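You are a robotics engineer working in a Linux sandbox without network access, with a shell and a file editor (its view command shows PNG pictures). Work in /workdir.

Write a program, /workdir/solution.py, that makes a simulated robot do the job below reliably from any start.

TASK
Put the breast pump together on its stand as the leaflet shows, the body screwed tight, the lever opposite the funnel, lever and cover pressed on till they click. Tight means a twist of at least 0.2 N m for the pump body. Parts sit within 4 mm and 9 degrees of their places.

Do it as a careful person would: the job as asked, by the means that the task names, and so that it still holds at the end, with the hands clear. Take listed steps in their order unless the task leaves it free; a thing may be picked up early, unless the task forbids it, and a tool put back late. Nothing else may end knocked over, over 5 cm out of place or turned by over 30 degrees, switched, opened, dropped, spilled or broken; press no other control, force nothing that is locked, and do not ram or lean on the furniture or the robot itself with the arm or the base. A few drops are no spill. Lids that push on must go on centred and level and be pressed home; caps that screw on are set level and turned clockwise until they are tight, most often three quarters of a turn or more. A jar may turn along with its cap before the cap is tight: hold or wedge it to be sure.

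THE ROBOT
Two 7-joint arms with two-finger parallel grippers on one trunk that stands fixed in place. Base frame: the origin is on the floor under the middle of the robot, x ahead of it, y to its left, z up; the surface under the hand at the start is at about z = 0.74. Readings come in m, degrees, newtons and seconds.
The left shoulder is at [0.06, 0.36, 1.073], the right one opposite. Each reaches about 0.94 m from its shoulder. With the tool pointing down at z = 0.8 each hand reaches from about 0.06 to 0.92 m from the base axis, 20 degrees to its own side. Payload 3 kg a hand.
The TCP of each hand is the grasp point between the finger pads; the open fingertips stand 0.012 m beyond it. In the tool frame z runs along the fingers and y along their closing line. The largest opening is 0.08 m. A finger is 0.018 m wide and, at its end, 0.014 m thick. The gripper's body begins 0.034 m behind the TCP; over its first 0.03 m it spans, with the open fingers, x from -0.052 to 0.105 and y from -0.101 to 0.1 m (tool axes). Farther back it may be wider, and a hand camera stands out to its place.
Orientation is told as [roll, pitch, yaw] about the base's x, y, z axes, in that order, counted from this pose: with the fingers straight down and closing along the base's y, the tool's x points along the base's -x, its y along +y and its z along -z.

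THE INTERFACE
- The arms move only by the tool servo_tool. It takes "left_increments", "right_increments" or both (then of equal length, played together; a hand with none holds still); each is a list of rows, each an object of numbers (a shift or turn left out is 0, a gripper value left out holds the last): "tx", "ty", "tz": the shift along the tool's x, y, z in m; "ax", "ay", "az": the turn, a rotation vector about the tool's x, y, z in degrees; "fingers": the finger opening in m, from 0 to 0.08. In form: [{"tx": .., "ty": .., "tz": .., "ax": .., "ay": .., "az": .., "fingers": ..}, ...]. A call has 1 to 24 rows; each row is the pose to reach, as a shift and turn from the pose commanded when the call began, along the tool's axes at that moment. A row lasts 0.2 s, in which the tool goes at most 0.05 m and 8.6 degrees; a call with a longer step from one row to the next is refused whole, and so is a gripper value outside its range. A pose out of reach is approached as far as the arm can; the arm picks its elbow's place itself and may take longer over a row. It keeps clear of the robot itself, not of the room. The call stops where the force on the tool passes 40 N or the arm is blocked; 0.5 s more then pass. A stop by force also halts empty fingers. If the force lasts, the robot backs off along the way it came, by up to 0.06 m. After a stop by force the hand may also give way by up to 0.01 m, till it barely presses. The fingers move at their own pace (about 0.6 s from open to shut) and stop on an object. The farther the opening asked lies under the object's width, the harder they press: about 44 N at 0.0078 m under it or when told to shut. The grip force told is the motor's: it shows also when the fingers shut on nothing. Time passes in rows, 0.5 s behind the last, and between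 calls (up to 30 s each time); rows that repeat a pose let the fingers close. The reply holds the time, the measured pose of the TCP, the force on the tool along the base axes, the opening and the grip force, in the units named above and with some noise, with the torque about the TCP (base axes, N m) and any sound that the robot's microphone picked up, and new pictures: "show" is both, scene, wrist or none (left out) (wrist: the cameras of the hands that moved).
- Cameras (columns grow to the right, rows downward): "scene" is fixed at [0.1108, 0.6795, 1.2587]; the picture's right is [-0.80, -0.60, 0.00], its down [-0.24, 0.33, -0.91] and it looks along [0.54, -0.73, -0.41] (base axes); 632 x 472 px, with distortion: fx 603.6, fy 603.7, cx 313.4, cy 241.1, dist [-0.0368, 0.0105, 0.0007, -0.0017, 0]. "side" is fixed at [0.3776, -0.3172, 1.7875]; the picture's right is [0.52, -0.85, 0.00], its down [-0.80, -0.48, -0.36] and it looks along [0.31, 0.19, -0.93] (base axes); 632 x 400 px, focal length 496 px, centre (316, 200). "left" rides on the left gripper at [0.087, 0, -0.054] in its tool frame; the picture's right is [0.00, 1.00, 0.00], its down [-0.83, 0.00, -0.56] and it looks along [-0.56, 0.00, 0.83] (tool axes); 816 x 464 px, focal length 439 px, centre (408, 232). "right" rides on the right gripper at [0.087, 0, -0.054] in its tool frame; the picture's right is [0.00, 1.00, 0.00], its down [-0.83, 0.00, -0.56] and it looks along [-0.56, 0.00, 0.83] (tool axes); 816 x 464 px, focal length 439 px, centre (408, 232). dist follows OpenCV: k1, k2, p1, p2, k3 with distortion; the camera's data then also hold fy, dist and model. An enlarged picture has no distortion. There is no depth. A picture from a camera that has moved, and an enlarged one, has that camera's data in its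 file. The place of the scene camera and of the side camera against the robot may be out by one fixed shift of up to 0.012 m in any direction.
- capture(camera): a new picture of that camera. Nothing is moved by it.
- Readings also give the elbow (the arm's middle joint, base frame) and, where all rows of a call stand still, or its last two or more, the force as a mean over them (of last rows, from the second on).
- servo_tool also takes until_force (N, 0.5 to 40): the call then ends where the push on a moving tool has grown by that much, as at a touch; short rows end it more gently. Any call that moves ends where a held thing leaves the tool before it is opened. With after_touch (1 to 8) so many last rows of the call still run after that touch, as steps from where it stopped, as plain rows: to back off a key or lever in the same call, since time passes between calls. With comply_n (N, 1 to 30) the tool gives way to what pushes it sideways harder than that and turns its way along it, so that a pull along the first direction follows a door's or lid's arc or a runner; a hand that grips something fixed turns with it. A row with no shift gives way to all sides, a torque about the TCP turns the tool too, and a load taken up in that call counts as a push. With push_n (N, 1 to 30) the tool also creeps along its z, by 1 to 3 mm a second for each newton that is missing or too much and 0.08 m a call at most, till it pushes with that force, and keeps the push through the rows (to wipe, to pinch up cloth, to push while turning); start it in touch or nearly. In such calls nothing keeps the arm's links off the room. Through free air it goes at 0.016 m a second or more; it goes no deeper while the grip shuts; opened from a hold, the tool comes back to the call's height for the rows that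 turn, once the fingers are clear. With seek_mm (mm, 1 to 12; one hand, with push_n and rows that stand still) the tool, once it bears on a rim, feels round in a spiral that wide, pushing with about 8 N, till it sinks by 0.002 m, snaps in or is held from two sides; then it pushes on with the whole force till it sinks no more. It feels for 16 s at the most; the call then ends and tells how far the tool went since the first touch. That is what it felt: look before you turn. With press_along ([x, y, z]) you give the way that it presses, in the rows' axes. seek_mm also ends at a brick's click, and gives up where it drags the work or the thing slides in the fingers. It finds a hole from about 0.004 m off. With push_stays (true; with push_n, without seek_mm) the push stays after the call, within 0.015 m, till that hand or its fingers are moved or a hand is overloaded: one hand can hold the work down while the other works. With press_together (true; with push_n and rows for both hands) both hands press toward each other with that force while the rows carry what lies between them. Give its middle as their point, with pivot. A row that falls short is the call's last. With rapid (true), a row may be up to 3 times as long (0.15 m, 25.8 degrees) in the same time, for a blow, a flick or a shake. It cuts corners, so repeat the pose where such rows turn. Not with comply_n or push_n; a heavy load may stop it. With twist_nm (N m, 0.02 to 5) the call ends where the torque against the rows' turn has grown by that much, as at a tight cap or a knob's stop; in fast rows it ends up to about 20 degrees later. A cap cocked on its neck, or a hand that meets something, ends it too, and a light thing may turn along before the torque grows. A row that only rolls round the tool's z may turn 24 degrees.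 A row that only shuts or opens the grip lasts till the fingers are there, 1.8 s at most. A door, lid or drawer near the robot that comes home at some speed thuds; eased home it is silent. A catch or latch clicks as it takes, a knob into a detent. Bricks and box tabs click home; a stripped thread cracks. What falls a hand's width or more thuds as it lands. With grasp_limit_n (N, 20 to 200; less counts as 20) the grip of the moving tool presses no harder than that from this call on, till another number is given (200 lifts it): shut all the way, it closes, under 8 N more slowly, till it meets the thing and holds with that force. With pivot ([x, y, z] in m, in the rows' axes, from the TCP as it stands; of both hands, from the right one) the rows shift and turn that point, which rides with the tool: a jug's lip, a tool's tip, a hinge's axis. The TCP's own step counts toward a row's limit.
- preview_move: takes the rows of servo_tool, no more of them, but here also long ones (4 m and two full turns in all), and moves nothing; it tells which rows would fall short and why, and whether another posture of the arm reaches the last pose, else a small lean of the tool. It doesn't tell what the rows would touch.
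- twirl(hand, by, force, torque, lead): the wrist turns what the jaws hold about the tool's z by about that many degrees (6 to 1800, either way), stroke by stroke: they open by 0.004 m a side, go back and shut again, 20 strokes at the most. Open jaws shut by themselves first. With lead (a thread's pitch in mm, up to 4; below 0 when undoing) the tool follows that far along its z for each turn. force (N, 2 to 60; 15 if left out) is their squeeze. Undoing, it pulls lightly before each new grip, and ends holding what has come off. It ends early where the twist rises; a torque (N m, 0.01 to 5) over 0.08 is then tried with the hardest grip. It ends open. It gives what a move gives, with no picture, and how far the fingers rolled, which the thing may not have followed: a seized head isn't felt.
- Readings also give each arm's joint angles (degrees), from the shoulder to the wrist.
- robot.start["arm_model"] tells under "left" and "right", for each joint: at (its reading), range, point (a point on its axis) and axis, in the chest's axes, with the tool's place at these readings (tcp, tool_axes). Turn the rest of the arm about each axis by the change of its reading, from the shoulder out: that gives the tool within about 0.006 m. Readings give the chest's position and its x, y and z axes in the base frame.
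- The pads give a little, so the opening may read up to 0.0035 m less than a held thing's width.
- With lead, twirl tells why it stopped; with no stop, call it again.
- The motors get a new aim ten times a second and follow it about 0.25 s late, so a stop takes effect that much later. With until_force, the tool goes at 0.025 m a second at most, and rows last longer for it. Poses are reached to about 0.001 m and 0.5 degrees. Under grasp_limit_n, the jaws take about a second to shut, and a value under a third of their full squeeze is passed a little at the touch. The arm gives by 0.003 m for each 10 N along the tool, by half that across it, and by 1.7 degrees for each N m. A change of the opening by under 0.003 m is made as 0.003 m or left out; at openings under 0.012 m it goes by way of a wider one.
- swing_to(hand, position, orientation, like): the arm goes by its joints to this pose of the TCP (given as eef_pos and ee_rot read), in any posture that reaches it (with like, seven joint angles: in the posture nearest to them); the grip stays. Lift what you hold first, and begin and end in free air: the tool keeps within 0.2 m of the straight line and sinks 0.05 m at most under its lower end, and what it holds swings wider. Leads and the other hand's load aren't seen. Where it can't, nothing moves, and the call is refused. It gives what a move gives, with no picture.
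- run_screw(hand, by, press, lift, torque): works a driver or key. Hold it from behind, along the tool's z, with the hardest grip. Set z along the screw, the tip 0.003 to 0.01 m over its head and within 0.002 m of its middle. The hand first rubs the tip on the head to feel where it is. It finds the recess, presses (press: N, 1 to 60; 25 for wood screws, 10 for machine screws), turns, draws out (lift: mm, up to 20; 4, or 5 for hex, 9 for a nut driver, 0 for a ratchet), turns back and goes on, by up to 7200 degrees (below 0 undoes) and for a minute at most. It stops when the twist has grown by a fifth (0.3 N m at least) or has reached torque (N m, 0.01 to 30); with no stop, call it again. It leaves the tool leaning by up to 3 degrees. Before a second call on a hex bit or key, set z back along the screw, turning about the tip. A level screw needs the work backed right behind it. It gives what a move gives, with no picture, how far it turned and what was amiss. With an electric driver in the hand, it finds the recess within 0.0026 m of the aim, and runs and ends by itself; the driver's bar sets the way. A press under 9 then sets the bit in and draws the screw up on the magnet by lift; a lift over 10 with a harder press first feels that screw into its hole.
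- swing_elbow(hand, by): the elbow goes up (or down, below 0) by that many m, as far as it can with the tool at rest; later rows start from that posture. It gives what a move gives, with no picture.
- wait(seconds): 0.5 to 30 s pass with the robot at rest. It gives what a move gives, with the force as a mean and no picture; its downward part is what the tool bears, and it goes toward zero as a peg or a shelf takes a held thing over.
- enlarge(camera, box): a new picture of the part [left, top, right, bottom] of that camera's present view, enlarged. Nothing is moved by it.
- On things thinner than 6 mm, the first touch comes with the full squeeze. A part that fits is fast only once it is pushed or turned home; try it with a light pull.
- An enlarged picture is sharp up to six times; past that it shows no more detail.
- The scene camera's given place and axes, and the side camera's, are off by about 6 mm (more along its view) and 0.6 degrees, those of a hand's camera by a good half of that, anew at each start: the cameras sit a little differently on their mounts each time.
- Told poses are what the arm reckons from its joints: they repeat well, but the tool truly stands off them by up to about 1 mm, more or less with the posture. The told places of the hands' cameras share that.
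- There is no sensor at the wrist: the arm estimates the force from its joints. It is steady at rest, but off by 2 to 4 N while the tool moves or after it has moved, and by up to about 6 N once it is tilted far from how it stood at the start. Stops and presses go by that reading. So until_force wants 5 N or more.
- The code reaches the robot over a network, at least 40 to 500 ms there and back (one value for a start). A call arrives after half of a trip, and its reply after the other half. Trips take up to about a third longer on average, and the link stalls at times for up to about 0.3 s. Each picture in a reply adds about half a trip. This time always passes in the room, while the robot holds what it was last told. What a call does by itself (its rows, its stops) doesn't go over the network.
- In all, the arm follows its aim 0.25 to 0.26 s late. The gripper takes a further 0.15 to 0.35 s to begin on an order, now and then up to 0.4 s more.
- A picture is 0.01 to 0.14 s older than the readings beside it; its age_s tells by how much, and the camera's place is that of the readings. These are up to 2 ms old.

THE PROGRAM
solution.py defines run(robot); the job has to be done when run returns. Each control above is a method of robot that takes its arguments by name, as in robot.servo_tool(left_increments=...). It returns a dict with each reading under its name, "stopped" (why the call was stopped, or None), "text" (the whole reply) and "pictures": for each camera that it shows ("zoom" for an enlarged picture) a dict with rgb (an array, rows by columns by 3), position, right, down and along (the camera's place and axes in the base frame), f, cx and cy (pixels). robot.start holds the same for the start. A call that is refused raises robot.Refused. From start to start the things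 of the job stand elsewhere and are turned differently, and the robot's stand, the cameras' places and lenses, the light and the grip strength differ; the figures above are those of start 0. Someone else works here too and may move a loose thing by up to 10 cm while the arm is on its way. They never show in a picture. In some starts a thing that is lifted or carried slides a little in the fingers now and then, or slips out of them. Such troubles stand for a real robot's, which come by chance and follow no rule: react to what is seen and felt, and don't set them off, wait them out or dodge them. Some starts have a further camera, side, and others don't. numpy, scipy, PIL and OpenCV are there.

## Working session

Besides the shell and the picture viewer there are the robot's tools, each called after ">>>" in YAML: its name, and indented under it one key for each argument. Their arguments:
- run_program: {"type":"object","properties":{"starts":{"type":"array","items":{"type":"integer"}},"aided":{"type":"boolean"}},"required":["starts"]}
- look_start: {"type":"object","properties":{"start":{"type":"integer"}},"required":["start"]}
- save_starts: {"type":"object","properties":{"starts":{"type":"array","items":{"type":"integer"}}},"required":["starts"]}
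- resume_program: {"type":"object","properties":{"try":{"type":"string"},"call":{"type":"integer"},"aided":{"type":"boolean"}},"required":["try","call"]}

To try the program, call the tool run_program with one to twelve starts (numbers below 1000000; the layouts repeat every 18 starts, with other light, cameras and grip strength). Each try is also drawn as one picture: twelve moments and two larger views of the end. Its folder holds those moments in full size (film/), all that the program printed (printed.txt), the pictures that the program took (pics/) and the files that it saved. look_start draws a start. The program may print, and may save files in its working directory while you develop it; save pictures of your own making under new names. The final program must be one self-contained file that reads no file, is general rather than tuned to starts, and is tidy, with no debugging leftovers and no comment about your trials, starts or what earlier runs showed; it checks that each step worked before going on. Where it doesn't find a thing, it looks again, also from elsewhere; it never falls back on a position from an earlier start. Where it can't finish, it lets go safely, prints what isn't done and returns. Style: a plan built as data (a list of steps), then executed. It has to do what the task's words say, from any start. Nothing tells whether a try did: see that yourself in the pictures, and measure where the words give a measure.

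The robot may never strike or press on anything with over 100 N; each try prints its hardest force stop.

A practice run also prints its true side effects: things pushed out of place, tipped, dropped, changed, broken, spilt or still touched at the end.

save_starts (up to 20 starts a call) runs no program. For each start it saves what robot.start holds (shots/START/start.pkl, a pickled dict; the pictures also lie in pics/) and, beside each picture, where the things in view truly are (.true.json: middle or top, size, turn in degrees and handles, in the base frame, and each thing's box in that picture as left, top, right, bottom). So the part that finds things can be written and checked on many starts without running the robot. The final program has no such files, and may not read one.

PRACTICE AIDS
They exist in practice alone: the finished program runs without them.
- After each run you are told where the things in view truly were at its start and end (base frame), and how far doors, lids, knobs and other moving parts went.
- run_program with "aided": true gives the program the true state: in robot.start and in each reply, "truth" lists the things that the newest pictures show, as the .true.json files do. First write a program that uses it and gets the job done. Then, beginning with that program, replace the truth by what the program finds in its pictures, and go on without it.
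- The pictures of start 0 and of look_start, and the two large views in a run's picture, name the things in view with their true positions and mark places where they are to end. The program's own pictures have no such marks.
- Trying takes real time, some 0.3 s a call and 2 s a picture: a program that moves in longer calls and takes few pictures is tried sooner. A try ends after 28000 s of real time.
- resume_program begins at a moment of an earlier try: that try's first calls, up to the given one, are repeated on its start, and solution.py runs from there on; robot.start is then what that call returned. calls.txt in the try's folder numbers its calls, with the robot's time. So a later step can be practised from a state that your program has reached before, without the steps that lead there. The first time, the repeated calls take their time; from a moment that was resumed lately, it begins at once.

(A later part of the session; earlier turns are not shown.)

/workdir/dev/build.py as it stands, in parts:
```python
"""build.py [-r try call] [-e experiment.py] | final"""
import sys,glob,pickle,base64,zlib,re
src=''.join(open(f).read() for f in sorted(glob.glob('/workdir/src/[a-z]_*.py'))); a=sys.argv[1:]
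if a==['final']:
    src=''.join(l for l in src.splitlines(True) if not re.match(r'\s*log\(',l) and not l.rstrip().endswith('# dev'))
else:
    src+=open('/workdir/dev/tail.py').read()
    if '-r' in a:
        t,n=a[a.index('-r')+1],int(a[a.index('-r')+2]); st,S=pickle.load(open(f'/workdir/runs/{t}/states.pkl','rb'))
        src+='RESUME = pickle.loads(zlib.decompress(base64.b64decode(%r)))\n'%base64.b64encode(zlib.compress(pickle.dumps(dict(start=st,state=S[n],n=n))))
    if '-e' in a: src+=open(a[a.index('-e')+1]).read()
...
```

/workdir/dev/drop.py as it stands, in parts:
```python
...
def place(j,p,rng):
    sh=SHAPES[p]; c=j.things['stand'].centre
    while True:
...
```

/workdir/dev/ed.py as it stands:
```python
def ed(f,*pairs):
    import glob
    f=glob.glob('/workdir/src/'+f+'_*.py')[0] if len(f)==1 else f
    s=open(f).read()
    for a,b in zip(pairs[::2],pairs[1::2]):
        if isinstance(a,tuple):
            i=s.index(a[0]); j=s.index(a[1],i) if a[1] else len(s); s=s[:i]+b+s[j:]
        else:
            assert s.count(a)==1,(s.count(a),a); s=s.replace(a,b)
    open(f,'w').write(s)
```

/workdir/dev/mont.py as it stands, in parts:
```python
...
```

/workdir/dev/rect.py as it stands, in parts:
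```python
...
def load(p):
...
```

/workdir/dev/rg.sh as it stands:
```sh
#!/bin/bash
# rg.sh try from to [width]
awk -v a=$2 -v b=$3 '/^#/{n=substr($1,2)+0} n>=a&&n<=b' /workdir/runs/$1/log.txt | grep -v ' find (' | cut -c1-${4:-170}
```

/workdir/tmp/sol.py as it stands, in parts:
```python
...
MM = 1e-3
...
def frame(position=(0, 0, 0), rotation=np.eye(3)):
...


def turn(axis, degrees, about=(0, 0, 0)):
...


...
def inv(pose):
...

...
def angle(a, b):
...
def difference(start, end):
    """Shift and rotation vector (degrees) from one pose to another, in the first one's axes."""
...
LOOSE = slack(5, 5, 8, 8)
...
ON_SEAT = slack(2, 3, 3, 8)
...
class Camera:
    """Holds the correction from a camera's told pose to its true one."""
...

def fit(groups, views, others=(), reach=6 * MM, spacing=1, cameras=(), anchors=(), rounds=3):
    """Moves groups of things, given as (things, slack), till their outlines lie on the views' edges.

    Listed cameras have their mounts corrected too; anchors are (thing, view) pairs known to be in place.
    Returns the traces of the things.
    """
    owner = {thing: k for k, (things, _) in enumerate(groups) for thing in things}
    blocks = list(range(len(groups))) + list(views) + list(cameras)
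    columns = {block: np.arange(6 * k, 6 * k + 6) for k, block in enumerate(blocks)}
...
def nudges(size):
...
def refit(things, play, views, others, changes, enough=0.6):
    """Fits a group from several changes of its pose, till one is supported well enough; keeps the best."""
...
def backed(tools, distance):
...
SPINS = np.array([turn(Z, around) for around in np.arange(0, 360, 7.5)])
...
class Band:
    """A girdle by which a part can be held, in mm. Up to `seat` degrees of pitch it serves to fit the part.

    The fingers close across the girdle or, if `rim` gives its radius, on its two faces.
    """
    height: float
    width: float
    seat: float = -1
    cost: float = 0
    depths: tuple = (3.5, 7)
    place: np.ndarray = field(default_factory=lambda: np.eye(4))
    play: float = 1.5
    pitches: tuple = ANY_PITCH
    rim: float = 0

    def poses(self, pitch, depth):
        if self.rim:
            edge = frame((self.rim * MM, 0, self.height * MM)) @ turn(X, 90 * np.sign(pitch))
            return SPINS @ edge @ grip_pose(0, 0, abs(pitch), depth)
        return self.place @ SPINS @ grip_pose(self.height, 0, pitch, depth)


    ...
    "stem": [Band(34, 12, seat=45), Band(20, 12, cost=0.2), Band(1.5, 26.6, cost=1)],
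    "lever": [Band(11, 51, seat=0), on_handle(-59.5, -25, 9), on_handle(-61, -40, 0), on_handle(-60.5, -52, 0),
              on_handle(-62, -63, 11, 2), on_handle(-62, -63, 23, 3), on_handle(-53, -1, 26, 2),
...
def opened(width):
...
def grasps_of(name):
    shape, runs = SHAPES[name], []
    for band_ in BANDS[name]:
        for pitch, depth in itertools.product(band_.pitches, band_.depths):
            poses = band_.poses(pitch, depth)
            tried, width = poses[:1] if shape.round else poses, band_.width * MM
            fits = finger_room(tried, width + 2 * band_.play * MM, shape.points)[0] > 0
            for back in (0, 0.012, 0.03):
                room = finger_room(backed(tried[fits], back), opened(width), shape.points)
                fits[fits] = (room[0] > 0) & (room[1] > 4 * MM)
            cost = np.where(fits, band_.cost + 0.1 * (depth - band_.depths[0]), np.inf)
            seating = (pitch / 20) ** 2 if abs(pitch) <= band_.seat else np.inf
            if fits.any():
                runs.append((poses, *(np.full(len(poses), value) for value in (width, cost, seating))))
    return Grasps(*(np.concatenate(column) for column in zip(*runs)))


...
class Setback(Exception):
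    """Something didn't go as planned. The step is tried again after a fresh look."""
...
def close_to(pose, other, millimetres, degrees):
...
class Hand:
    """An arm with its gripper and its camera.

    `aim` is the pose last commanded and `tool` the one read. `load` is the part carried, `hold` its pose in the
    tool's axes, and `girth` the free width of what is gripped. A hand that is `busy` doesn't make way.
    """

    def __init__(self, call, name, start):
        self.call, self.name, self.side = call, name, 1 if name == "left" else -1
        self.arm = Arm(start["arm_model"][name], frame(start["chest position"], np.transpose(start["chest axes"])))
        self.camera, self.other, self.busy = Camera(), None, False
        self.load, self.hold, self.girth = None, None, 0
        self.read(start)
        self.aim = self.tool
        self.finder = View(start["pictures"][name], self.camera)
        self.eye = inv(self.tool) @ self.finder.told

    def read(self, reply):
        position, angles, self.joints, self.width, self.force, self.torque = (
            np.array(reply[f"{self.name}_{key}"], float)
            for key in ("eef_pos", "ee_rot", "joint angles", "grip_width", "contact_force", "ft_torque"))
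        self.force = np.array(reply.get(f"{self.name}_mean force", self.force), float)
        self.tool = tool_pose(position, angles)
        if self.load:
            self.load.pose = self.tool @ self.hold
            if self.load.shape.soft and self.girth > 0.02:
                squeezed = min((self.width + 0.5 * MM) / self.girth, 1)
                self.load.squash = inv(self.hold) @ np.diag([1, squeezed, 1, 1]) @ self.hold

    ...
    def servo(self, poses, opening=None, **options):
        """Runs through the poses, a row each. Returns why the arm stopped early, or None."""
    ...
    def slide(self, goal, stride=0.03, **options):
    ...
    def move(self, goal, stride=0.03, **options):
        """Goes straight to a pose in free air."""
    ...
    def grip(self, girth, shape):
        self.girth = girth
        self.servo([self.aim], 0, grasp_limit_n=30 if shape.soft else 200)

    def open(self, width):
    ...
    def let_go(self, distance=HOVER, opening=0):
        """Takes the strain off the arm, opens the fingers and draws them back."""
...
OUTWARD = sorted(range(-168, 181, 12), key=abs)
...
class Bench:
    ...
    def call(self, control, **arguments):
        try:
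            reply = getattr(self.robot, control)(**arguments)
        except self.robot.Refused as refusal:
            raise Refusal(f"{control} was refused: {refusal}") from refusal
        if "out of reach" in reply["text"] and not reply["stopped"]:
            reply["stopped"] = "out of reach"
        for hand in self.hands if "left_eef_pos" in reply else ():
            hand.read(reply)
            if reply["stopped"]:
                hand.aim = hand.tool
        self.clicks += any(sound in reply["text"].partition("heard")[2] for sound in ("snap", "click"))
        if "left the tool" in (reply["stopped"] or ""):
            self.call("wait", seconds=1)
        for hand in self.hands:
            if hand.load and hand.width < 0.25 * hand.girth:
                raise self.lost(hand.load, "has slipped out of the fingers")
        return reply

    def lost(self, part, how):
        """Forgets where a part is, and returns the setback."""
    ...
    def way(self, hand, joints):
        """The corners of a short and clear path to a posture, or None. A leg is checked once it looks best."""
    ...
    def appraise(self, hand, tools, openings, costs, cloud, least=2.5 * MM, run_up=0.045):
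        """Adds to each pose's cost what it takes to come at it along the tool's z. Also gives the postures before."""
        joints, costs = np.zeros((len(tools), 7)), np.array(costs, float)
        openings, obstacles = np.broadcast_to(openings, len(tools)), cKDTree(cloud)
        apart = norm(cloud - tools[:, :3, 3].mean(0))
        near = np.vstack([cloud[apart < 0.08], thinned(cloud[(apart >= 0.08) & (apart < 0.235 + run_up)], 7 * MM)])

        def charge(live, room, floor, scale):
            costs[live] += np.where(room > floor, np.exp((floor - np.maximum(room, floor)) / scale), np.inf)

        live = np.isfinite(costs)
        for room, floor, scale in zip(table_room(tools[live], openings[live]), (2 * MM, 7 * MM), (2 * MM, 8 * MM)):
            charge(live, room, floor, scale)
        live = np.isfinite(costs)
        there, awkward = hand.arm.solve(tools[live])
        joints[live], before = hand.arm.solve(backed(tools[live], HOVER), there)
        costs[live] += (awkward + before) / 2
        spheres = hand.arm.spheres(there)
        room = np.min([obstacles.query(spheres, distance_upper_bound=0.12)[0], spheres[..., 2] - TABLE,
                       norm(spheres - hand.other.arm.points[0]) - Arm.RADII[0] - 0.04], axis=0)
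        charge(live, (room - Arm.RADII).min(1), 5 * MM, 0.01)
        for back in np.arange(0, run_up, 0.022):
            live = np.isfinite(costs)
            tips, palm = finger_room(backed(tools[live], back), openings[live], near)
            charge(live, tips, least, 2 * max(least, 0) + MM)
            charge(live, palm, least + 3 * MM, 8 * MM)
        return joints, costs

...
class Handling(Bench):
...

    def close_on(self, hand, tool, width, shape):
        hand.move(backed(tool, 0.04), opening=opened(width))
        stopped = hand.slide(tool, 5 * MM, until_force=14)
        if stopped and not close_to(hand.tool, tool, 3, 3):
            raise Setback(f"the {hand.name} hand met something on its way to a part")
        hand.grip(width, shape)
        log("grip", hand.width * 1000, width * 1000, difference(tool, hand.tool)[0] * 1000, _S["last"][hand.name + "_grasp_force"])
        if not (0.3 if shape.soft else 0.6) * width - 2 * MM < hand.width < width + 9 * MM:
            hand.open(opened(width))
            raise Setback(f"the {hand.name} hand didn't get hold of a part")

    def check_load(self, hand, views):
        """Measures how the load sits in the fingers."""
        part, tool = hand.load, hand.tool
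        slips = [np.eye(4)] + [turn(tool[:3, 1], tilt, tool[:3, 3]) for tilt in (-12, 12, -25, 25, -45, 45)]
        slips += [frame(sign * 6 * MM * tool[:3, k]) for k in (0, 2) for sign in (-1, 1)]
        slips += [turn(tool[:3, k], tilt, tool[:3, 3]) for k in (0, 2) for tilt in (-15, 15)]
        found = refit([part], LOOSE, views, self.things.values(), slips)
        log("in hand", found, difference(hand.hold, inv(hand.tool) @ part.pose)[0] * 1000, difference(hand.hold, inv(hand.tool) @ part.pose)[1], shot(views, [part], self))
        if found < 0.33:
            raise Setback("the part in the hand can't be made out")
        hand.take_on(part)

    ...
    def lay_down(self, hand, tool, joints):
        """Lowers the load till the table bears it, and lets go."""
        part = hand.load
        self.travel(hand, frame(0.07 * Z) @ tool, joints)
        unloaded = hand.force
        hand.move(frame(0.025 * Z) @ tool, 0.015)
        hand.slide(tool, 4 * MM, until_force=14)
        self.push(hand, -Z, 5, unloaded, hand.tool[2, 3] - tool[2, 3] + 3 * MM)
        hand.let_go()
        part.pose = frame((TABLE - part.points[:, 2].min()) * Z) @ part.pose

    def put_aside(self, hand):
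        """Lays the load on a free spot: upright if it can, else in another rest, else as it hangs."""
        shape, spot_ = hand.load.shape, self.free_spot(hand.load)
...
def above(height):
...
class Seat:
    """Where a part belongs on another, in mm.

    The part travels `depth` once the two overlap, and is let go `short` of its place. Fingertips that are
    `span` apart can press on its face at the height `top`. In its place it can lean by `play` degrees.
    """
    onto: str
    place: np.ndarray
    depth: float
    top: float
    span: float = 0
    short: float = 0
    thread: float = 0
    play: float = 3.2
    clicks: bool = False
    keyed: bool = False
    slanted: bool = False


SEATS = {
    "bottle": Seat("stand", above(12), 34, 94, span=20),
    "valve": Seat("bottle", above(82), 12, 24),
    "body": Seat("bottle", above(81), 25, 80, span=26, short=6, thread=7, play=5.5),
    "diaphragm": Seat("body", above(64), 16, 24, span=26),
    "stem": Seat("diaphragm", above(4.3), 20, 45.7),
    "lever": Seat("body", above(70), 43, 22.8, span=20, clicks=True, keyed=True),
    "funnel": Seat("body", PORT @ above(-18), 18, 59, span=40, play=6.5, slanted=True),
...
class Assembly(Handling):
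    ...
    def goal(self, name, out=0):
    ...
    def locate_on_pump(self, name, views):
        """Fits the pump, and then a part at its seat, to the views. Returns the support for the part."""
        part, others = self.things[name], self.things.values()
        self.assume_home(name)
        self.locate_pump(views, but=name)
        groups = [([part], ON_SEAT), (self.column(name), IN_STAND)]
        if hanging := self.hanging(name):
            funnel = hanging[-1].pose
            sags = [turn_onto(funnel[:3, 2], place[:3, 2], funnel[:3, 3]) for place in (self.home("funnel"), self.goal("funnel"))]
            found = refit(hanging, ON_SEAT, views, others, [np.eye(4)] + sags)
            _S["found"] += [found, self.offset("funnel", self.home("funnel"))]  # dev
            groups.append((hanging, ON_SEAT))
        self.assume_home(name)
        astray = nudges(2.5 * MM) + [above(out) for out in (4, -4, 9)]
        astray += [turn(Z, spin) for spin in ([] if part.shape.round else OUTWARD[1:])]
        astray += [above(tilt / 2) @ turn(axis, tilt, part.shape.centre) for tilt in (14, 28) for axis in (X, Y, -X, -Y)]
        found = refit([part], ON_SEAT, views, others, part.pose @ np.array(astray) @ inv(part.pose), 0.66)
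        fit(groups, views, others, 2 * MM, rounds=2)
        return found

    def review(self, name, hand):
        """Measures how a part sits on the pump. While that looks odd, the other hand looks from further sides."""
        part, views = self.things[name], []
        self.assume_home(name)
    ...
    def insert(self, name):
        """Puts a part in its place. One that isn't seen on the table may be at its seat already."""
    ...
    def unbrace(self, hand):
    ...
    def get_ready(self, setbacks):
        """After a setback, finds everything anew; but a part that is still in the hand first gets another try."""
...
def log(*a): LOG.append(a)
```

```bash
cd /workdir && cat > dev/t33.py <<'E'
from util import *
for f in sorted(glob.glob('runs/0[23][1-9]_*/states.pkl')):
    if f<'runs/027': continue
    try: st,S=pickle.load(open(f,'rb'))
    except Exception: continue
    last=None; hands=[]
    for n in sorted(S):
        for k,h in enumerate(S[n]['hands']):
            if h['load']==['lever']:
                last=h['hold']
                if not hands or hands[-1]!=k: hands.append(k)
    if last is not None: print(f.split('/')[1],hands,round(90-abs(90-angle(last[:3,0],Y))),end='; ')
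g=grasps_of('lever'); k=np.isfinite(g.seating)&np.isfinite(g.costs)
print(sorted(set(np.round(90-abs(90-angle(g.poses[k][:,:3,1],X)),1))))
E
python3 dev/t33.py; grep -h "hand over" runs/0{29,31}_*/log.txt | cut -c1-80 | head -40
```

```text
028_start22 [1, 0] 74; 028_start24 [1, 0] 53; 028_start25 [1, 0] 90; 028_start26 [1, 0] 53; 028_start27 [0, 1] 45; 028_start28 [1, 0] 76; 028_start30 [1, 0] 45; 028_start32 [1, 0] 37; 028_start33 [1, 0] 45; 028_start35 [1, 0] 77; 029_start25 [1, 0] 79; 029_start26 [1, 0] 55; 029_start34 [1, 0] 55; 029_start36 [1, 0] 75; 029_start37 [1, 0] 53; 029_start38 [1, 0] 68; 029_start39 [1, 0, 1] 53; 029_start40 [1, 0] 53; 029_start41 [1, 0] 45; 029_start42 [1, 0] 53; 029_start43 [1, 0] 83; 029_start44 [1, 0] 53; 031_start40 [1, 0] 75; 031_start46 [1, 0] 75; 031_start47 [1, 0] 53; 031_start49 [1, 0] 53; 031_start50 [1, 0] 38; 031_start51 [1, 0] 44; 031_start52 [1, 0] 52; 031_start53 [1] 90; 031_start54 [1, 0] 76; 031_start55 [1, 0] 55; 031_start56 [1, 0] 38; 031_start66 [1, 0] 75; 032_start46 [0] 75; 033_start46 [0] 75; 034_start46 [0] 75; [np.float64(37.5), np.float64(45.0), np.float64(52.5), np.float64(60.0), np.float64(67.5), np.float64(75.0), np.float64(82.5), np.float64(90.0)]
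#139 237s hand over 1.45 [-0.71 -0.71 -0]
#340 591s hand over 2.14 [-0.99 -0.13 -0]
#450 789s hand over 0.777 [-1 0 -0]
#116 179s hand over 0.546 [-0.79 -0.61 -0]
#328 527s hand over 4.97 [0.79 -0.61 -0]
#195 274s hand over 0.644 [-0.87 -0.5 -0]
#422 603s hand over 4.81 [0.79 -0.61 -0]
#138 188s hand over 0.585 [-0.79 -0.61 -0]
#339 487s hand over inf [0.97 0 -0.26]
#359 522s hand over 3.67 [-0.59 -0.77 0.26]
#437 619s hand over 5.08 [0.97 -0.26 -0]
#139 222s hand over 1.21 [-0.97 -0.26 -0]
#351 587s hand over 5.78 [0.79 -0.61 -0]
#114 145s hand over 0.544 [-0.87 -0.5 -0]
#333 443s hand over 4.63 [0.92 -0.38 -0]
#253 441s hand over 0.514 [-0.71 -0.71 -0]
#461 782s hand over 4.53 [0.79 -0.61 -0]
#576 972s hand over 4.79 [0.79 -0.61 -0]
#144 202s hand over 0.604 [-0.79 -0.61 -0]
#349 505s hand over 4.9 [0.79 -0.61 -0]
#142 210s hand over 0.668 [-0.87 -0.5 -0]
#355 543s hand over 4.07 [0.71 -0.71 -0]
#364 498s hand over 4.93 [0.79 -0.61 -0]
#141 221s hand over 1.31 [-0.71 -0.71 -0]
#343 554s hand over 2.07 [-0.99 -0.13 -0]
#116 168s hand over 0.546 [-0.87 -0.5 -0]
#318 476s hand over 5.48 [0.79 -0.61 -0]
#143 194s hand over 0.607 [-0.71 -0.71 -0]
#371 529s hand over 4.8 [0.97 -0.26 -0]
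#141 178s hand over 1.28 [-0.71 -0.71 -0]
#367 490s hand over 2.65 [-0.97 -0.26 -0]
#138 224s hand over 0.543 [-0.87 -0.5 -0]
#356 608s hand over 5.8 [0.79 -0.61 -0]
#137 167s hand over 0.719 [-0.71 -0.71 -0]
#358 477s hand over 5.09 [0.79 -0.61 -0]
#430 590s hand over 5.16 [0.79 -0.61 -0]
#189 254s hand over 0.623 [-0.71 -0.71 -0]
#423 605s hand over 4.82 [0.61 -0.79 -0]
#140 230s hand over 0.496 [-0.87 -0.5 -0]
#355 613s hand over 5.04 [0.71 -0.71 -0]
```

```bash
cd /workdir && for f in runs/0{2,3}[0-9]_*/log.txt; do grep -v ' find (\|TEXT' $f | grep -B1 "slipped out" | grep -v '^--' | cut -c1-70 | paste - - | sed "s|^|$(echo $f | cut -d/ -f2) |"; done | awk '{$1=$1};1' | cut -c1-170
```

```text
025_start0 #561 740s in hand 0.802 [-0.21 -0.38 -0.03] [-0.06 -0.01 -0] v561.jpg #563 744s SETBACK the cover has slipped out of the fingers
025_start4 #41 61s grip 63.6 64 [0.07 0.15 -0.02] 41.4 #44 65s SETBACK the stand has slipped out of the fingers
028_start25 #45 82s in hand 0.751 [0.11 0.13 0.04] [-0.58 -0.15 0] v045.jpg #48 90s SETBACK the stand has slipped out of the fingers
028_start25 #387 669s meeting 8.64 [0.47 0.19 0.91] [53.7 24.7 4.4 117.1 -2.9 20.3 #389 675s SETBACK the lever has slipped out of the fingers
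028_start25 #441 766s meeting 8.56 [0.61 -0.03 0.91] [30.1 24.3 4.9 111.6 14.3 26. #443 771s SETBACK the lever has slipped out of the fingers
028_start26 #378 600s in hand 0.739 [0.25 -0.09 -0.22] [-0.14 -0 -0] v378.jpg #380 604s SETBACK the funnel has slipped out of the fingers
028_start34 #65 90s in hand 0.744 [-0.13 0.09 0.78] [0.34 -0.01 -0] v065.jpg #67 94s SETBACK the bottle has slipped out of the fingers
029_start25 #393 690s in hand 0.759 [-0.1 -1.7 0.4] [-2.5 1.2 -0] v393.jpg #395 696s SETBACK the funnel has slipped out of the fingers
029_start34 #137 184s grip 45.7 46.8 [-0.17 0.58 -0.26] 35.8 #140 188s SETBACK the body has slipped out of the fingers
029_start36 #284 409s in hand 0.59 [-0.75 0.39 0.69] [0.22 0.08 0] v284.jpg #286 412s SETBACK the diaphragm has slipped out of the fingers
029_start39 #119 203s in hand 0.693 [0.14 -0.41 0.93] [0.46 0.02 -0] v119.jpg #121 208s SETBACK the bottle has slipped out of the fingers
029_start39 #461 782s meeting 8.63 [0.47 0.19 0.91] [48.6 24.2 4.7 111.8 2.3 24.1 #465 793s SETBACK the lever has slipped out of the fingers
029_start39 #520 884s grip 22.5 22.8 [0.07 -0.53 0.06] 31.6 #523 888s SETBACK the lever has slipped out of the fingers
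030_start49 #496 725s grip 37.3 48.8 [0.16 -0.23 -0.05] 31.5 #499 729s SETBACK the cushion has slipped out of the fingers
030_start51 #47 97s grip 63 64 [0.37 -0.13 0.37] 42 #51 103s SETBACK the stand has slipped out of the fingers
030_start52 #658 947s SETBACK the left hand didn't get hold of a part #662 953s SETBACK the cushion has slipped out of the fingers
030_start58 #293 408s in hand 0.702 [-0.24 -0.94 0.48] [0.1 -0.33 -0] v293.jpg #295 412s SETBACK the diaphragm has slipped out of the fingers
030_start58 #438 602s in hand 0.709 [0.51 0.74 -0.89] [-1.4 -2 -2.1] v438.jpg #440 605s SETBACK the lever has slipped out of the fingers
030_start66 #103 152s in hand 0.701 [0.25 -0.04 0.34] [-0.08 -0.08 0] v103.jpg #105 156s SETBACK the valve has slipped out of the fingers
031_start51 #456 785s pushed 0 [13 5.8 0.9] #457 787s SETBACK the cushion has slipped out of the fingers
031_start53 #367 547s grip 22.5 22.8 [-0.01 0.03 -0.18] 37.2 #370 551s SETBACK the lever has slipped out of the fingers
031_start66 #352 529s meeting 8.51 [0.54 -0.16 0.92] [-5.1 28.3 6.6 110.4 53.5 90. #355 536s SETBACK the lever has slipped out of the fingers
```

```bash
cd /workdir && for f in runs/0{28,29,31}_*/log.txt; do echo -n "$(echo $f | cut -d/ -f2): "; awk '/STEP insert cushion/{f=1} /STEP insert cover/{f=0} f' $f | grep "push\|seen\|review\|TEXT\|SETB" | head -8 | sed 's/^#[0-9]* [0-9]*s //; s/give.*\] /w/; s/TEXT servo_tool stopped in row \([0-9]*\).*/STOP\1/; s/(.*)//; s/v[0-9]*.jpg//' | tr '\n' '|' | cut -c1-230; echo; done
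```

```text
028_start22: push 2.29 0 w21.5|push 4.75 0 w21.5|push 0.452 0 w21.5|push 2.27 1.18 w46.9|push 3.95 1.08 w47.5|push 7.65 1.13 w47.5|pushed 0 [-1.34 1.27 0.21]|seen [-0.24 1.47 1.13]|

028_start24: TEXT servo_tool right hand out of reach, approached as far as the arm can: row 3 |SETBACK the right arm was stopped: out of reach|TEXT servo_tool right hand out of reach, approached as far as the arm can: row 1 |TEXT servo_tool ri

028_start25: 
028_start26: 
028_start27: push 0.685 0 w45.6|push 3.92 0.767 w47.4|push 5.25 0.909 w47.4|pushed 0 [-0.49 0.15 0.2]|seen [0.9 1.5 0.6]|review cushion 0.786 0.643 [0.3 0.3 1.6] 0.0279 |

028_start28: push 3.03 0 w24.2|push 2.17 0.3 w45.8|push 4.34 0.526 w46|pushed 0 [-0.35 0.38 0.51]|seen [2.8 6.1 1.7]|review cushion 0.67 0.738 [0.1 0.6 1.6] 0.0022 |

028_start30: push -0.187 0 w45.2|push 2.09 1.3 w47.6|push 3.89 1.31 w47.6|push 6.14 1.59 w47.6|pushed 0 [-1.5 0.98 0.2]|seen [1.3 0.75 0.58]|review cushion 0.571 0.51 [0.4 0.4 2] 0.0434 |

028_start31: 
028_start32: push 2.54 0 w29.2|push 5.17 0.377 w47.2|pushed 0 [-0.27 0.89 0.11]|seen [1.3 1.9 0.8]|review cushion 0.679 0.626 [0.11 0.34 1.29] 0.0302 |

028_start33: push 0.77 0 w46.1|push 2.87 0.329 w47.4|push 4.31 0.408 w47.4|pushed 0 [-0.91 0.35 0.23]|seen [0.4 2.1 1.3]|review cushion 0.532 0.713 [1.1 3.5 0.4] 0.148 |push 1.03 0 w36.5|push 0.587 2.26 w36.5|

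028_start34: 
028_start35: 
029_start25: push 1.22 0 w21.5|push 1.41 1.48 w46.6|push 3.64 1.44 w47.4|push 5.27 1.54 w47.4|pushed 0 [-1.6 1.2 0.3]|seen [1.1 2.6 2.1]|review cushion 0.594 0.708 [1.7 1.8 3.3] 0.0497 |

029_start26: push 2.17 0 w21.5|push 3.32 0.605 w46.5|push 3.4 0.648 w47.5|push 5.81 0.951 w47.5|pushed 0 [-0.21 0.82 0.15]|seen [1 2.6 1.5]|review cushion 0.725 0.568 [0.4 0.1 1.9] 0.0226 |

029_start34: push 3.77 0 w21.4|push 6.23 1.2 w47.3|pushed 0 [0.38 0.64 0.12]|seen [0.53 0.81 0.76]|review cushion 0.77 0.619 [0.4 0.8 2.5] 0.0297 |

029_start36: push 2.49 0 w44.3|push 4.43 1.04 w47.5|pushed 0 [-0.4 0.36 0.16]|seen [-0.12 0.73 1.2]|review cushion 0.779 0.634 [0.3 0.3 1.5] 0.0339 |

029_start37: push -0.884 0 w44.5|push 2.64 0.942 w46|push 4.21 1.23 w46|pushed 0 [-0.28 1.2 0.24]|seen [3.5 6.3 7.4]|review cushion 0.77 0.582 [0.4 0.4 2.3] 0.0203 |

029_start38: push 1.15 0 w27|push 3.74 0.473 w47.3|push 5.48 0.395 w47.5|pushed 0 [-0.08 0.31 0.21]|seen [0.3 1.7 1.3]|review cushion 0.804 0.642 [0.3 0.4 1.7] 0.0108 |

029_start39: push 1.69 0 w44.6|push 0.847 0.199 w46|push 2.65 1.26 w46|push 5.17 1.73 w46|pushed 0 [-2.8 1.4 0.3]|seen [0.9 4.9 4]|review cushion 0.657 0.67 [2.6 1.3 3.9] 0.0585 |push 0.851 0 w36.1|

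029_start40: push 2.84 0 w47.6|push 4.97 0.159 w47.8|pushed 0 [1.2 2 0.3]|seen [0.41 1.11 1.38]|review cushion 0.582 0.488 [3 1.5 3.2] 0.255 |push 1.51 0 w37.7|push 0.381 1.74 w37.7|push -0.0802 4.08 w37.7|

029_start41: push 7.58 0 w46.2|pushed 0 [3.1 0.5 0.2]|seen [0.33 0.47 0.62]|review cushion 0.817 0.58 [0.4 0.5 2.4] 0.0101 |

029_start42: push 3.07 0 w29.4|push 4.65 0.318 w47.3|pushed 0 [0.4 0.07 0.22]|seen [0.63 0.9 0.42]|review cushion 0.746 0.62 [0.4 0.2 2.4] 0.0385 |

029_start43: push -0.819 0 w21.3|push 2.9 1.27 w21.3|push 5.85 1.39 w21.3|pushed 0 [-1.7 0.6 0.1]|seen [-0.4 1.3 2.2]|review cushion 0.63 0.74 [1.2 2 3.8] 0.0622 |

029_start44: push -0.581 0 w46.2|push 2.46 0.491 w47.6|push 6.06 0.853 w47.6|pushed 0 [-0.86 0.39 0.15]|seen [0.4 1.8 1.9]|review cushion 0.795 0.634 [0.3 0.4 1.5] 0.0181 |

031_start40: push 6.11 0 w47.3|pushed 0 [1.8 1.8 0.1]|seen [0.3 0.9 2.7]|review cushion 0.673  [0.7 0.6 1.9] 0.158 |

031_start46: 
031_start47: push 0.00249 0 w28.2|push 2.62 0.541 w47.4|push 5.16 0.658 w47.4|pushed 0 [-0.56 0.57 0.13]|seen [-0.35 0.95 1.5]|review cushion 0.761  [0.22 0.64 1.08] 0.0262 |

031_start49: push -0.0968 0 w21.3|push 0.532 1.08 w21.3|push 4.03 2.01 w21.3|pushed 0 [-1.6 0.3 0.2]|seen [1.3 2 0.2]|review cushion 0.831  [0.29 0.37 1.23] 0.02 |

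031_start50: 
031_start51: STOP12|push 6.87 0 w33.1|pushed 0 [13 5.8 0.9]|SETBACK the cushion has slipped out of the fingers|review cushion 0.365  [0.9 4.8 1.2] 0.586 |review cushion 0.295  [0.7 4.6 2] 0.565 |review cushion 0.304  [0.6 5 2.1] 0.587 |STOP9|

031_start52: SETBACK the left hand didn't get hold of a part|push 2.51 0 w46.7|push 5.01 -0.264 w46.7|pushed 0 [1.36 1.2 0.64]|seen [2.1 1.9 2.9]|review cushion 0.78  [0.4 0.7 2] 0.1 |

031_start53: 
031_start54: push 0.25 0 w46.5|push 2.9 0.5 w47.6|push 4.44 1 w47.6|pushed 0 [-0.92 0.85 0.29]|seen [-0.1 0.4 1.9]|review cushion 0.746  [0.3 0.3 1.8] 0.0219 |

031_start55: push 4.96 0 w21.7|pushed 0 [2.7 0.9 0.3]|seen [3.3 0.6 0.8]|review cushion 0.719  [0.4 0.2 1.9] 0.0161 |

031_start56: push 0.778 0 w21.5|push 1.21 1.04 w21.5|push 2.12 2.37 w41.7|push 6.44 2.61 w47.6|pushed 0 [-2.6 0.1 0.2]|seen [-1 1.7 0.7]|review cushion 0.801  [0.4 0.3 1.7] 0.0253 |

031_start66: push -0.27 0 w46.9|push 2.49 0.333 w47.5|push 5.42 0.464 w47.5|pushed 0 [-1.31 0.4 0.28]|seen [0.7 1.09 0.6]|review cushion 0  [0 0 0] 0 |review cushion 0.789  [0.3 0.3 1.7] 0.0198 |
```

```bash
cd /workdir && for p in "diaphragm stem" "bottle valve"; do set -- $p; for f in runs/031_*/log.txt; do echo -n "$(echo $f | cut -d/ -f2): "; awk "/STEP insert $1/{f=1} /STEP insert $2/{f=0} f" $f | grep "grip\|push\|seen\|review\|TEXT\|SETB" | head -8 | sed 's/^#[0-9]* [0-9]*s //; s/give.*\] /w/; s/TEXT servo_tool stopped in row \([0-9]*\).*/STOP\1/; s/(.*)//; s/v[0-9]*.jpg//' | tr '\n' '|' | cut -c1-230; echo; done | head -7; done;  awk '/STEP insert cushion/{f=1} /STEP insert cover/{f=0} f' runs/031_start52/log.txt | grep -v "find (" | cut -c1-150 | head -20
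```

```text
031_start40: grip 25.6 43 [0.1 0.11 -0.46] 25.2|push 1.8 0 w40.8|push 3.14 0.2 w41.6|push 3.25 0.2 w41.6|push 5.1 0.2 w41.6|pushed 0 [0.84 1.06 0.35]|seen [-0.1 0.88 0.38]|review diaphragm 0.796  [0.1 0.76 0.12] 0.0334 |

031_start46: grip 27.4 43 [0.11 -0.46 -0.24] 26|push 3.99 0 w41.2|push 4.23 0 w41.6|pushed 0 [1.8 0.3 0.4]|seen [0.54 0.21 0.29]|review diaphragm 0.776  [0.06 0.51 0.17] 0.0415 |

031_start47: grip 23.7 43 [0.19 0.35 -0.87] 32.5|push 1.7 0 w40.8|push 5.65 -0.0996 w41.7|pushed 0 [0.9 0.5 0.1]|seen [0.38 0.28 0.48]|review diaphragm 0.808  [0.12 0.49 0.26] 0.0395 |

031_start49: grip 25.1 43 [-0.35 -0.15 -0.16] 24.2|push 4.78e-05 0 w41|push 3.71 0.5 w41.6|push 4.88 0.5 w41.6|pushed 0 [-0.05 0.57 0.29]|seen [-0.58 1.02 0.31]|review diaphragm 0.804  [0.12 0.78 0.04] 0.0388 |
031_start40: grip 33.8 37 [-0.11 -0.31 -0.23] 23.7|push -1.9 0 w33.8|push -0.631 1.3 w33.8|push 4.06 1.4 w33.8|pushed 0 [-1.32 0.53 0.29]|seen [-1.47 0.09 0.32]|review bottle 0.77  [-1.37 0.76 0.08] 0.846 |

031_start46: grip 33.6 37 [-0.15 -0.1 0.14] 28.4|push 0.8 0 w33.6|push 1.52 1.2 w33.6|push 5.5 1.2 w33.6|pushed 0 [-1.5 0.4 0.1]|seen [-1.42 0.36 0.35]|review bottle 0.713  [-1.44 0.5 0.12] 0.855 |

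031_start47: grip 33.3 37 [0.09 0.24 0] 32.6|push 0.805 0 w33.3|push 1.38 1.2 w33.3|push 5.08 1.2 w33.3|pushed 0 [-1.6 0.1 0.1]|seen [-1.5 1.5 0.6]|review bottle 0.723  [-1.44 0.01 0.07] 0.912 |

031_start49: grip 34.3 37 [0.12 -0.19 0.28] 27.2|push 0.9 0 w34.3|push 0.761 0.801 w34.3|push 4.81 1.3 w34.3|pushed 0 [-1.18 0.39 0.3]|seen [-1.01 0.52 0.48]|review bottle 0.752  [-1.27 0.16 0.07] 0.902 |
#435 597s STEP insert cushion 0
#435 597s fetch cushion left 1.31 0.0488 [0 0 49.5] [-0 -0 -1] (0.984 inf)
#439 602s inspect 0.884 [562.1 190.9 762.6] v439.jpg
#442 608s grip 0 48.8 [0.09 0.03 -0.12] 12.9
#443 610s SETBACK the left hand didn't get hold of a part
#485 660s survey leaflet(1e+03 54 873 0) block(660 276 751 0) post(741 -269 787 0) stand(400 30 763 0) bottle(400 30 799 0) valve(401 29 846 0) body(4
#485 660s STEP insert cushion 1
#485 660s fetch cushion left 4.5 0.0488 [-2.2 0 49.2] [0.26 0 -0.97] (0.985 inf)
#489 681s inspect 0.817 [486.2 261.2 756] v489.jpg
#492 687s grip 46.7 48.8 [0.33 0.05 -0.29] 25.8
#495 689s in hand 0.703 [-1.5 0.2 -0] [-0.49 0.68 0] v495.jpg
#498 694s brace right 143 -6 1.89 [42.2]
#503 703s grip 51.3 53 [-0.04 0.02 -0.07] 25.7
#505 704s in hand 0.665 [0.17 -0.05 0.23] [0.07 -0.19 -0] v505.jpg
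#505 704s measure (0.589) pump [0.2 0.22 0.35] [0.08 -0.11 -0.05] 0.246 hold [-0.24 -0.05 -0.19] v505.jpg
#505 704s line up [-0.3 -0.4 -10.6] [-0.11 -0.02 0]
#507 706s in hand 0.651 [-0.14 -0.26 -0.12] [0.08 -0.06 -0] v507.jpg
#507 706s measure (0.592) pump [-0.24 -0.26 0.46] [-0.05 0.07 -0.02] 0.187 hold [0.17 -0.26 0.08] v507.jpg
#507 706s line up [-0.14 0.49 -0.81] [-0.22 0.1 -0]
#509 712s push 2.51 0 give 1.41 [0.9 0.4 2.9] 46.7
```

```bash
cd /workdir && cat > dev/e_.py <<'E'
from ed import ed
ed('f', '''        position, angles, self.joints, self.width, self.force, self.torque = (
            np.array(reply[f"{self.name}_{key}"], float)
            for key in ("eef_pos", "ee_rot", "joint angles", "grip_width", "contact_force", "ft_torque"))
''','''        position, angles, self.joints, self.width, self.squeeze, self.force = (
            np.array(reply[f"{self.name}_{key}"], float)
            for key in ("eef_pos", "ee_rot", "joint angles", "grip_width", "grasp_force", "contact_force"))
        self.torque = np.array(reply[f"{self.name}_ft_torque"])  # dev
''',
'''        self.girth = girth
        self.servo([self.aim], 0, grasp_limit_n=30 if shape.soft else 200)
''','''        """Shuts the fingers; on a soft part, only so far that it stays nearly round."""
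        self.girth = girth
        self.servo([self.aim], 0.8 * girth * shape.soft, grasp_limit_n=30 if shape.soft else 200)

    def is_empty(self):
        return self.width < 0.25 * self.girth or self.squeeze < 1.5
''',
'''        self.camera, self.other, self.busy = Camera(), None, False
''','''        self.camera, self.other, self.busy, self.mishaps = Camera(), None, False, []
''',
'''A hand that is `busy` doesn't make way.
''','''A hand that is `busy` doesn't make way.
    `mishaps` are the poses at which a grip has failed.
''')
ed('g','if hand.load and hand.width < 0.25 * hand.girth:','if hand.load and hand.is_empty():',
'''        live = np.isfinite(costs)
        for room, floor, scale in zip(table''','''        for mishap in hand.mishaps:
            costs += 5 * (np.abs((tools - mishap)[:, :3] * (1, 1, 1, 25)).max((1, 2)) < 0.5)
        live = np.isfinite(costs)
        for room, floor, scale in zip(table''')
ed('h',('    def close_on(','    def check_load'),'''    def close_on(self, hand, tool, width, shape):
        hand.mishaps.append(tool)
        hand.move(backed(tool, 0.04), opening=opened(width))
        stopped = hand.slide(tool, 5 * MM, until_force=14)
        if stopped and not close_to(hand.tool, tool, 3, 3):
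            raise Setback(f"the {hand.name} hand met something on its way to a part")
        hand.grip(width, shape)
        log("grip", hand.width * 1000, width * 1000, difference(tool, hand.tool)[0] * 1000, hand.squeeze)
        if hand.is_empty() or not 0.6 * width - 2 * MM < hand.width < width + 9 * MM:
            hand.open(opened(width))
            raise Setback(f"the {hand.name} hand didn't get hold of a part")
        hand.mishaps.pop()

''')
ed('e','''    The fingers close across the girdle or, if `rim` gives its radius, on its two faces.
''','''    The fingers close across the girdle or, if `rim` gives its radius, on its two faces. They keep `berth` steps
    of SPINS away from what juts out of it.
''','''    rim: float = 0

''','''    rim: float = 0
    berth: int = 0

''','Band(11, 51, seat=0)','Band(11, 51, seat=0, berth=2)',
'''            cost = np.where(fits, band_''','''            fits = ndimage.minimum_filter1d(fits, 1 + 2 * band_.berth, mode="wrap")
            cost = np.where(fits, band_''')
ed('i',('        astray = nudges(2.5 * MM)','        fit(groups, views'),'''        astray = nudges(2.5 * MM) + [above(out) for out in (4, -4, 9)]
        astray += [turn(Z, spin) for spin in ([] if part.shape.round else OUTWARD[1:])]
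        astray += [above(tilt / 2) @ turn(axis, tilt, part.shape.centre) for tilt in (14, 28) for axis in (X, Y, -X, -Y)]
        home = part.pose
        found = refit([part], ON_SEAT, views, others, home @ np.array(astray) @ inv(part.pose), 0.66)
        if found < 0.5:
            tilts = [np.eye(4)] + [turn(spin[:3, 0], tilt) for tilt in (15, 35) for spin in SPINS[::8]]
            perched = [home @ above(out) @ tilt for tilt in tilts for out in np.arange(8, SEATS[name].depth + 9, 8)]
            found = refit([part], LOOSE, views, others, np.array([part.pose] + perched) @ inv(part.pose), 0.66)
''',
'''        hand.let_go()
        if seat.slanted:
            self.unbrace(hand.other)
        return hand
''','''        hand.let_go(opening=seat.release * MM)
        if seat.slanted:
            self.unbrace(hand.other)
        return hand
''','''    thread: float = 0
''','''    release: float = 0
    thread: float = 0
''','span=20, clicks=True, keyed=True','span=20, release=74, clicks=True, keyed=True',
'''    The part travels `depth` once the two overlap, and is let go `short` of its place. Fingertips that are
    `span` apart can press on its face at the height `top`. In its place it can lean by `play` degrees.
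''','''    The part travels `depth` once the two overlap, and is let go `short` of its place, the fingers opening to
    `release` at least. Fingertips that are `span` apart can press on its face at the height `top`. In its place
    it can lean by `play` degrees.
''')
E
cd dev && python3 e_.py; cd ..; sed -n 432,440p runs/031_start51/calls.txt
cat > dev/x5.py <<'E'
def EXPERIMENT(robot):
    job = Assembly(robot); h = job.fitter
    def go():
        for k in range(4):
            try:
                job.get_ready(k); job.insert('cushion'); return
            except Setback as e: log('SETBACK', e)
    _push = job.push
    def push(hand, *a):
        log('squeeze', hand.squeeze, hand.width * 1000); _push(hand, *a); log('squeeze', hand.squeeze)
    job.push = push
    _line = job.line_up
    outs = [24, 30]
    def line_up(name, hands):
        _line(name, hands); log('squeeze', h.squeeze, h.width * 1000)
        if outs:
            out = outs.pop(0); axis = job.goal(name)[:3, 2]
            h.slide(frame(-(52 - out) * MM * axis - 3 * MM * Z) @ h.aim, 4 * MM)
            part = h.load; h.open(0.06)
            raise job.lost(part, 'INJECTED')
    job.line_up = line_up
    go()
E
python3 dev/build.py -r 031_start51 434 -e dev/x5.py
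```

```text
432 742.0 s servo_tool
433 744.5 s swing_to
434 745.7 s servo_tool
435 746.1 s capture
436 746.8 s enlarge
437 748.3 s servo_tool
438 750.9 s servo_tool
439 754.0 s servo_tool
440 755.5 s servo_tool
2249 lines
```

>>> resume_program:
  try: "031_start51"
  call: 433
  aided: true

```text
start 51: the program ran to its end; ended at 1064 s after 159 calls; force stops 0; side effects: none; picture: runs/037_start51/film.png
truly, at the start (base frame, m): pump stand middle [0.687, -0.054, 0.763], turned -152.0 degrees; collecting bottle middle [0.5, -0.26, 0.787], turned 24.0 degrees; pump valve middle [0.506, -0.08, 0.752], turned 74.0 degrees; pump diaphragm middle [0.462, -0.014, 0.752], turned 25.0 degrees; pump stem middle [0.692, -0.179, 0.763], turned -75.0 degrees; pump funnel middle [0.488, 0.1, 0.769], turned 149.0 degrees; funnel cushion middle [0.71, 0.205, 0.762], turned -59.0 degrees; pump body middle [0.737, 0.095, 0.76], turned 101.0 degrees; pump lever middle [0.827, -0.339, 0.761], turned 137.0 degrees; funnel cover middle [0.773, 0.335, 0.752], turned -59.0 degrees; funnel block middle [0.61, 0.225, 0.751], turned -90.0 degrees; lever post middle [0.69, -0.32, 0.787], turned -90.0 degrees
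truly, at the end (base frame, m): pump stand middle [0.649, -0.041, 0.763], turned -145.0 degrees; collecting bottle middle [0.649, -0.04, 0.799], turned 122.0 degrees; pump valve middle [0.649, -0.04, 0.846], turned -171.0 degrees; pump diaphragm middle [0.649, -0.04, 0.909], turned -24.0 degrees; pump stem middle [0.649, -0.04, 0.924], turned -55.0 degrees; pump funnel middle [0.587, -0.046, 0.909], turned 85.0 degrees; funnel cushion middle [0.71, 0.205, 0.762], turned -63.0 degrees; pump body middle [0.631, -0.042, 0.873], turned 5.0 degrees; pump lever middle [0.669, -0.038, 0.878], turned 5.0 degrees; funnel cover middle [0.773, 0.335, 0.752], turned -59.0 degrees; funnel block middle [0.61, 0.225, 0.751], turned -90.0 degrees; leaflet middle [0.947, 0.022, 0.873], turned -91.0 degrees; lever post middle [0.69, -0.32, 0.787], turned -90.0 degrees
```

```bash
cd /workdir && dev/rg.sh 037_start51 0 9999 170
```

```text
#435 746s fetch cushion left 1.7 0.0488 [-0 0 49.5] [0 -0 -1] (1.58 inf)
#439 749s inspect 0.864 [709.9 205.2 762.1] v439.jpg
#442 756s grip 38.7 48.8 [0.31 -0.09 0.03] 0.6
#443 758s SETBACK the left hand didn't get hold of a part
#485 821s survey leaflet(946 23 873 0) block(609 225 751 0) post(690 -319 787 0) stand(649 -40 763 0) bottle(649 -40 799 0) valve(648 -39 846 0) body(631 -41 873 0) diaph
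#485 821s fetch cushion left 1.72 0.0488 [-0 0 49.5] [0 -0 -1] (1.59 inf)
#489 851s inspect 0.869 [709.8 205.2 762.4] v489.jpg
#492 858s grip 38.9 48.8 [0.07 -0.01 0.08] 0.9
#493 860s SETBACK the left hand didn't get hold of a part
#535 924s survey leaflet(946 23 873 0) block(609 225 751 0) post(690 -319 787 0) stand(649 -40 763 0) bottle(648 -40 800 0) valve(647 -39 846 0) body(631 -41 873 0) diaph
#535 924s fetch cushion left 1.76 0.0488 [-0 0 49.5] [0 -0 -1] (1.59 inf)
#539 953s inspect 0.863 [709.8 205.4 762.2] v539.jpg
#542 961s grip 38.2 48.8 [-0.12 0.1 -0.1] 0.8
#543 962s SETBACK the left hand didn't get hold of a part
#585 1027s survey leaflet(946 23 873 0) block(609 225 751 0) post(690 -319 787 0) stand(649 -40 763 0) bottle(648 -40 799 0) valve(647 -39 846 0) body(630 -41 873 0) diap
#585 1027s fetch cushion left 1.78 0.0488 [0 0 49.5] [-0 -0 -1] (1.58 inf)
#589 1055s inspect 0.874 [709.5 205 762.4] v589.jpg
#592 1063s grip 39.4 48.8 [0.23 -0.2 0.15] 1.7
#593 1064s SETBACK the cushion has slipped out of the fingers
#593 1064s END real 899 cpu 81
```

```bash
cd /workdir && cat > dev/x5.py <<'E'
def EXPERIMENT(robot):
    job = Assembly(robot); h = job.fitter
    Hand.is_empty = lambda self: self.width < 0.25 * self.girth
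    _grip = h.grip
    def grip(girth, shape):
        for w in (48, 44, 40, 36, 32, 28, 24, 20, 16, 28, 56):
            h.servo([h.aim] * 3, w * MM, grasp_limit_n=30); log('curve', w, h.width * 1000, h.squeeze)
        _grip(girth, shape); h.grip = _grip
    h.grip = grip
    def go():
        for k in range(2):
            try:
                job.get_ready(k); job.insert('cushion'); return
            except Setback as e: log('SETBACK', e)
    _push = job.push
    def push(hand, *a):
        log('squeeze', hand.squeeze, hand.width * 1000); _push(hand, *a); log('squeeze', hand.squeeze)
    job.push = push
    go()
E
python3 dev/build.py -r 031_start51 434 -e dev/x5.py
```

```text
2246 lines
```

>>> resume_program:
  try: "031_start51"
  call: 433
  aided: true

```text
start 51: the program ran to its end; ended at 808 s after 38 calls; force stops 0; side effects: pump bottle is still touched; picture: runs/038_start51/film.png
truly, at the start (base frame, m): pump stand middle [0.687, -0.054, 0.763], turned -152.0 degrees; collecting bottle middle [0.5, -0.26, 0.787], turned 24.0 degrees; pump valve middle [0.506, -0.08, 0.752], turned 74.0 degrees; pump diaphragm middle [0.462, -0.014, 0.752], turned 25.0 degrees; pump stem middle [0.692, -0.179, 0.763], turned -75.0 degrees; pump funnel middle [0.488, 0.1, 0.769], turned 149.0 degrees; funnel cushion middle [0.71, 0.205, 0.762], turned -59.0 degrees; pump body middle [0.737, 0.095, 0.76], turned 101.0 degrees; pump lever middle [0.827, -0.339, 0.761], turned 137.0 degrees; funnel cover middle [0.773, 0.335, 0.752], turned -59.0 degrees; funnel block middle [0.61, 0.225, 0.751], turned -90.0 degrees; lever post middle [0.69, -0.32, 0.787], turned -90.0 degrees
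truly, at the end (base frame, m): pump stand middle [0.649, -0.041, 0.763], turned -145.0 degrees; collecting bottle middle [0.647, -0.041, 0.799], turned 122.0 degrees; pump valve middle [0.647, -0.04, 0.846], turned -171.0 degrees; pump stem middle [0.646, -0.04, 0.924], turned -54.0 degrees; pump funnel middle [0.585, -0.046, 0.909], turned 84.0 degrees; funnel cushion middle [0.708, 0.206, 0.762], turned -59.0 degrees; pump body middle [0.629, -0.042, 0.873], turned 5.0 degrees; pump lever middle [0.668, -0.039, 0.878], turned 5.0 degrees; funnel cover middle [0.773, 0.335, 0.752], turned -59.0 degrees; lever post middle [0.69, -0.32, 0.787], turned -90.0 degrees; funnel block middle [0.61, 0.225, 0.751], turned -90.0 degrees; leaflet middle [0.947, 0.022, 0.873], turned -91.0 degrees
```

```bash
cd /workdir && dev/rg.sh 038_start51 0 9999 170
```

```text
#435 746s fetch cushion left 1.7 0.0488 [-0 0 49.5] [0 -0 -1] (1.58 inf)
#439 749s inspect 0.861 [709.9 205.2 762.1] v439.jpg
#442 757s curve 48 47.5 0
#443 759s curve 44 43.7 0.4
#444 760s curve 40 38.7 0.8
#445 762s curve 36 35.4 2.4
#446 764s curve 32 31.2 0.8
#447 766s curve 28 27.4 2.8
#448 768s curve 24 23.8 1.8
#449 770s curve 20 21.8 11.9
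#450 772s curve 16 21.3 23.7
#451 775s curve 28 26.6 2.2
#452 776s curve 56 56 0
#453 778s grip 38.2 48.8 [-0.47 0.27 -0.17] 0.6
#456 781s in hand 0.243 [-23.8 25 16.8] [37 35.6 -0.3] v456.jpg
#456 781s SETBACK the part in the hand can't be made out
#465 796s brace right -264 6 3.49 [29.1]
#470 806s grip 49.1 53 [-0.4 -0.21 -0.69] 25.2
#472 807s in hand 0.259 [22 -21.1 15.1] [-33.8 -34.1 0.1] v472.jpg
#472 807s SETBACK the part in the hand can't be made out
#472 807s END real 56.7 cpu 2.82
```

```bash
cd /workdir && cat > dev/e_.py <<'E'
from ed import ed
ed('f', '''self.width, self.squeeze, self.force = (''','self.width, self.force = (',
'"grip_width", "grasp_force", "contact_force"','"grip_width", "contact_force"',
'''        self.torque = np.array(reply[f"{self.name}_ft_torque"])  # dev
''','''        self.torque, self.squeeze = np.array(reply[f"{self.name}_ft_torque"]), reply[f"{self.name}_grasp_force"]  # dev
''',
('        """Shuts the fingers; on a soft','    def open('),'''        self.girth = girth
        self.servo([self.aim], 0, grasp_limit_n=30 if shape.soft else 200)

''')
ed('g','if hand.load and hand.is_empty():','if hand.load and hand.width < 0.25 * hand.girth:')
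ed('h','if hand.is_empty() or not 0.6 * width','if not (0.3 if shape.soft else 0.6) * width')
E
cd dev && python3 e_.py; cd ..
cat > dev/x5.py <<'E'
def EXPERIMENT(robot):
    job = Assembly(robot); h = job.fitter
    def go():
        for k in range(5):
            try:
                job.get_ready(k); job.insert('cushion'); return
            except Setback as e: log('SETBACK', e)
    _line = job.line_up
    outs = [24, 30]
    def line_up(name, hands):
        _line(name, hands)
        if outs:
            out = outs.pop(0); axis = job.goal(name)[:3, 2]
            h.slide(frame(-(52 - out) * MM * axis - 3 * MM * Z) @ h.aim, 4 * MM)
            part = h.load; h.open(0.06)
            raise job.lost(part, 'INJECTED')
    job.line_up = line_up
    go()
E
python3 dev/build.py -r 031_start51 434 -e dev/x5.py
```

```text
2241 lines
```

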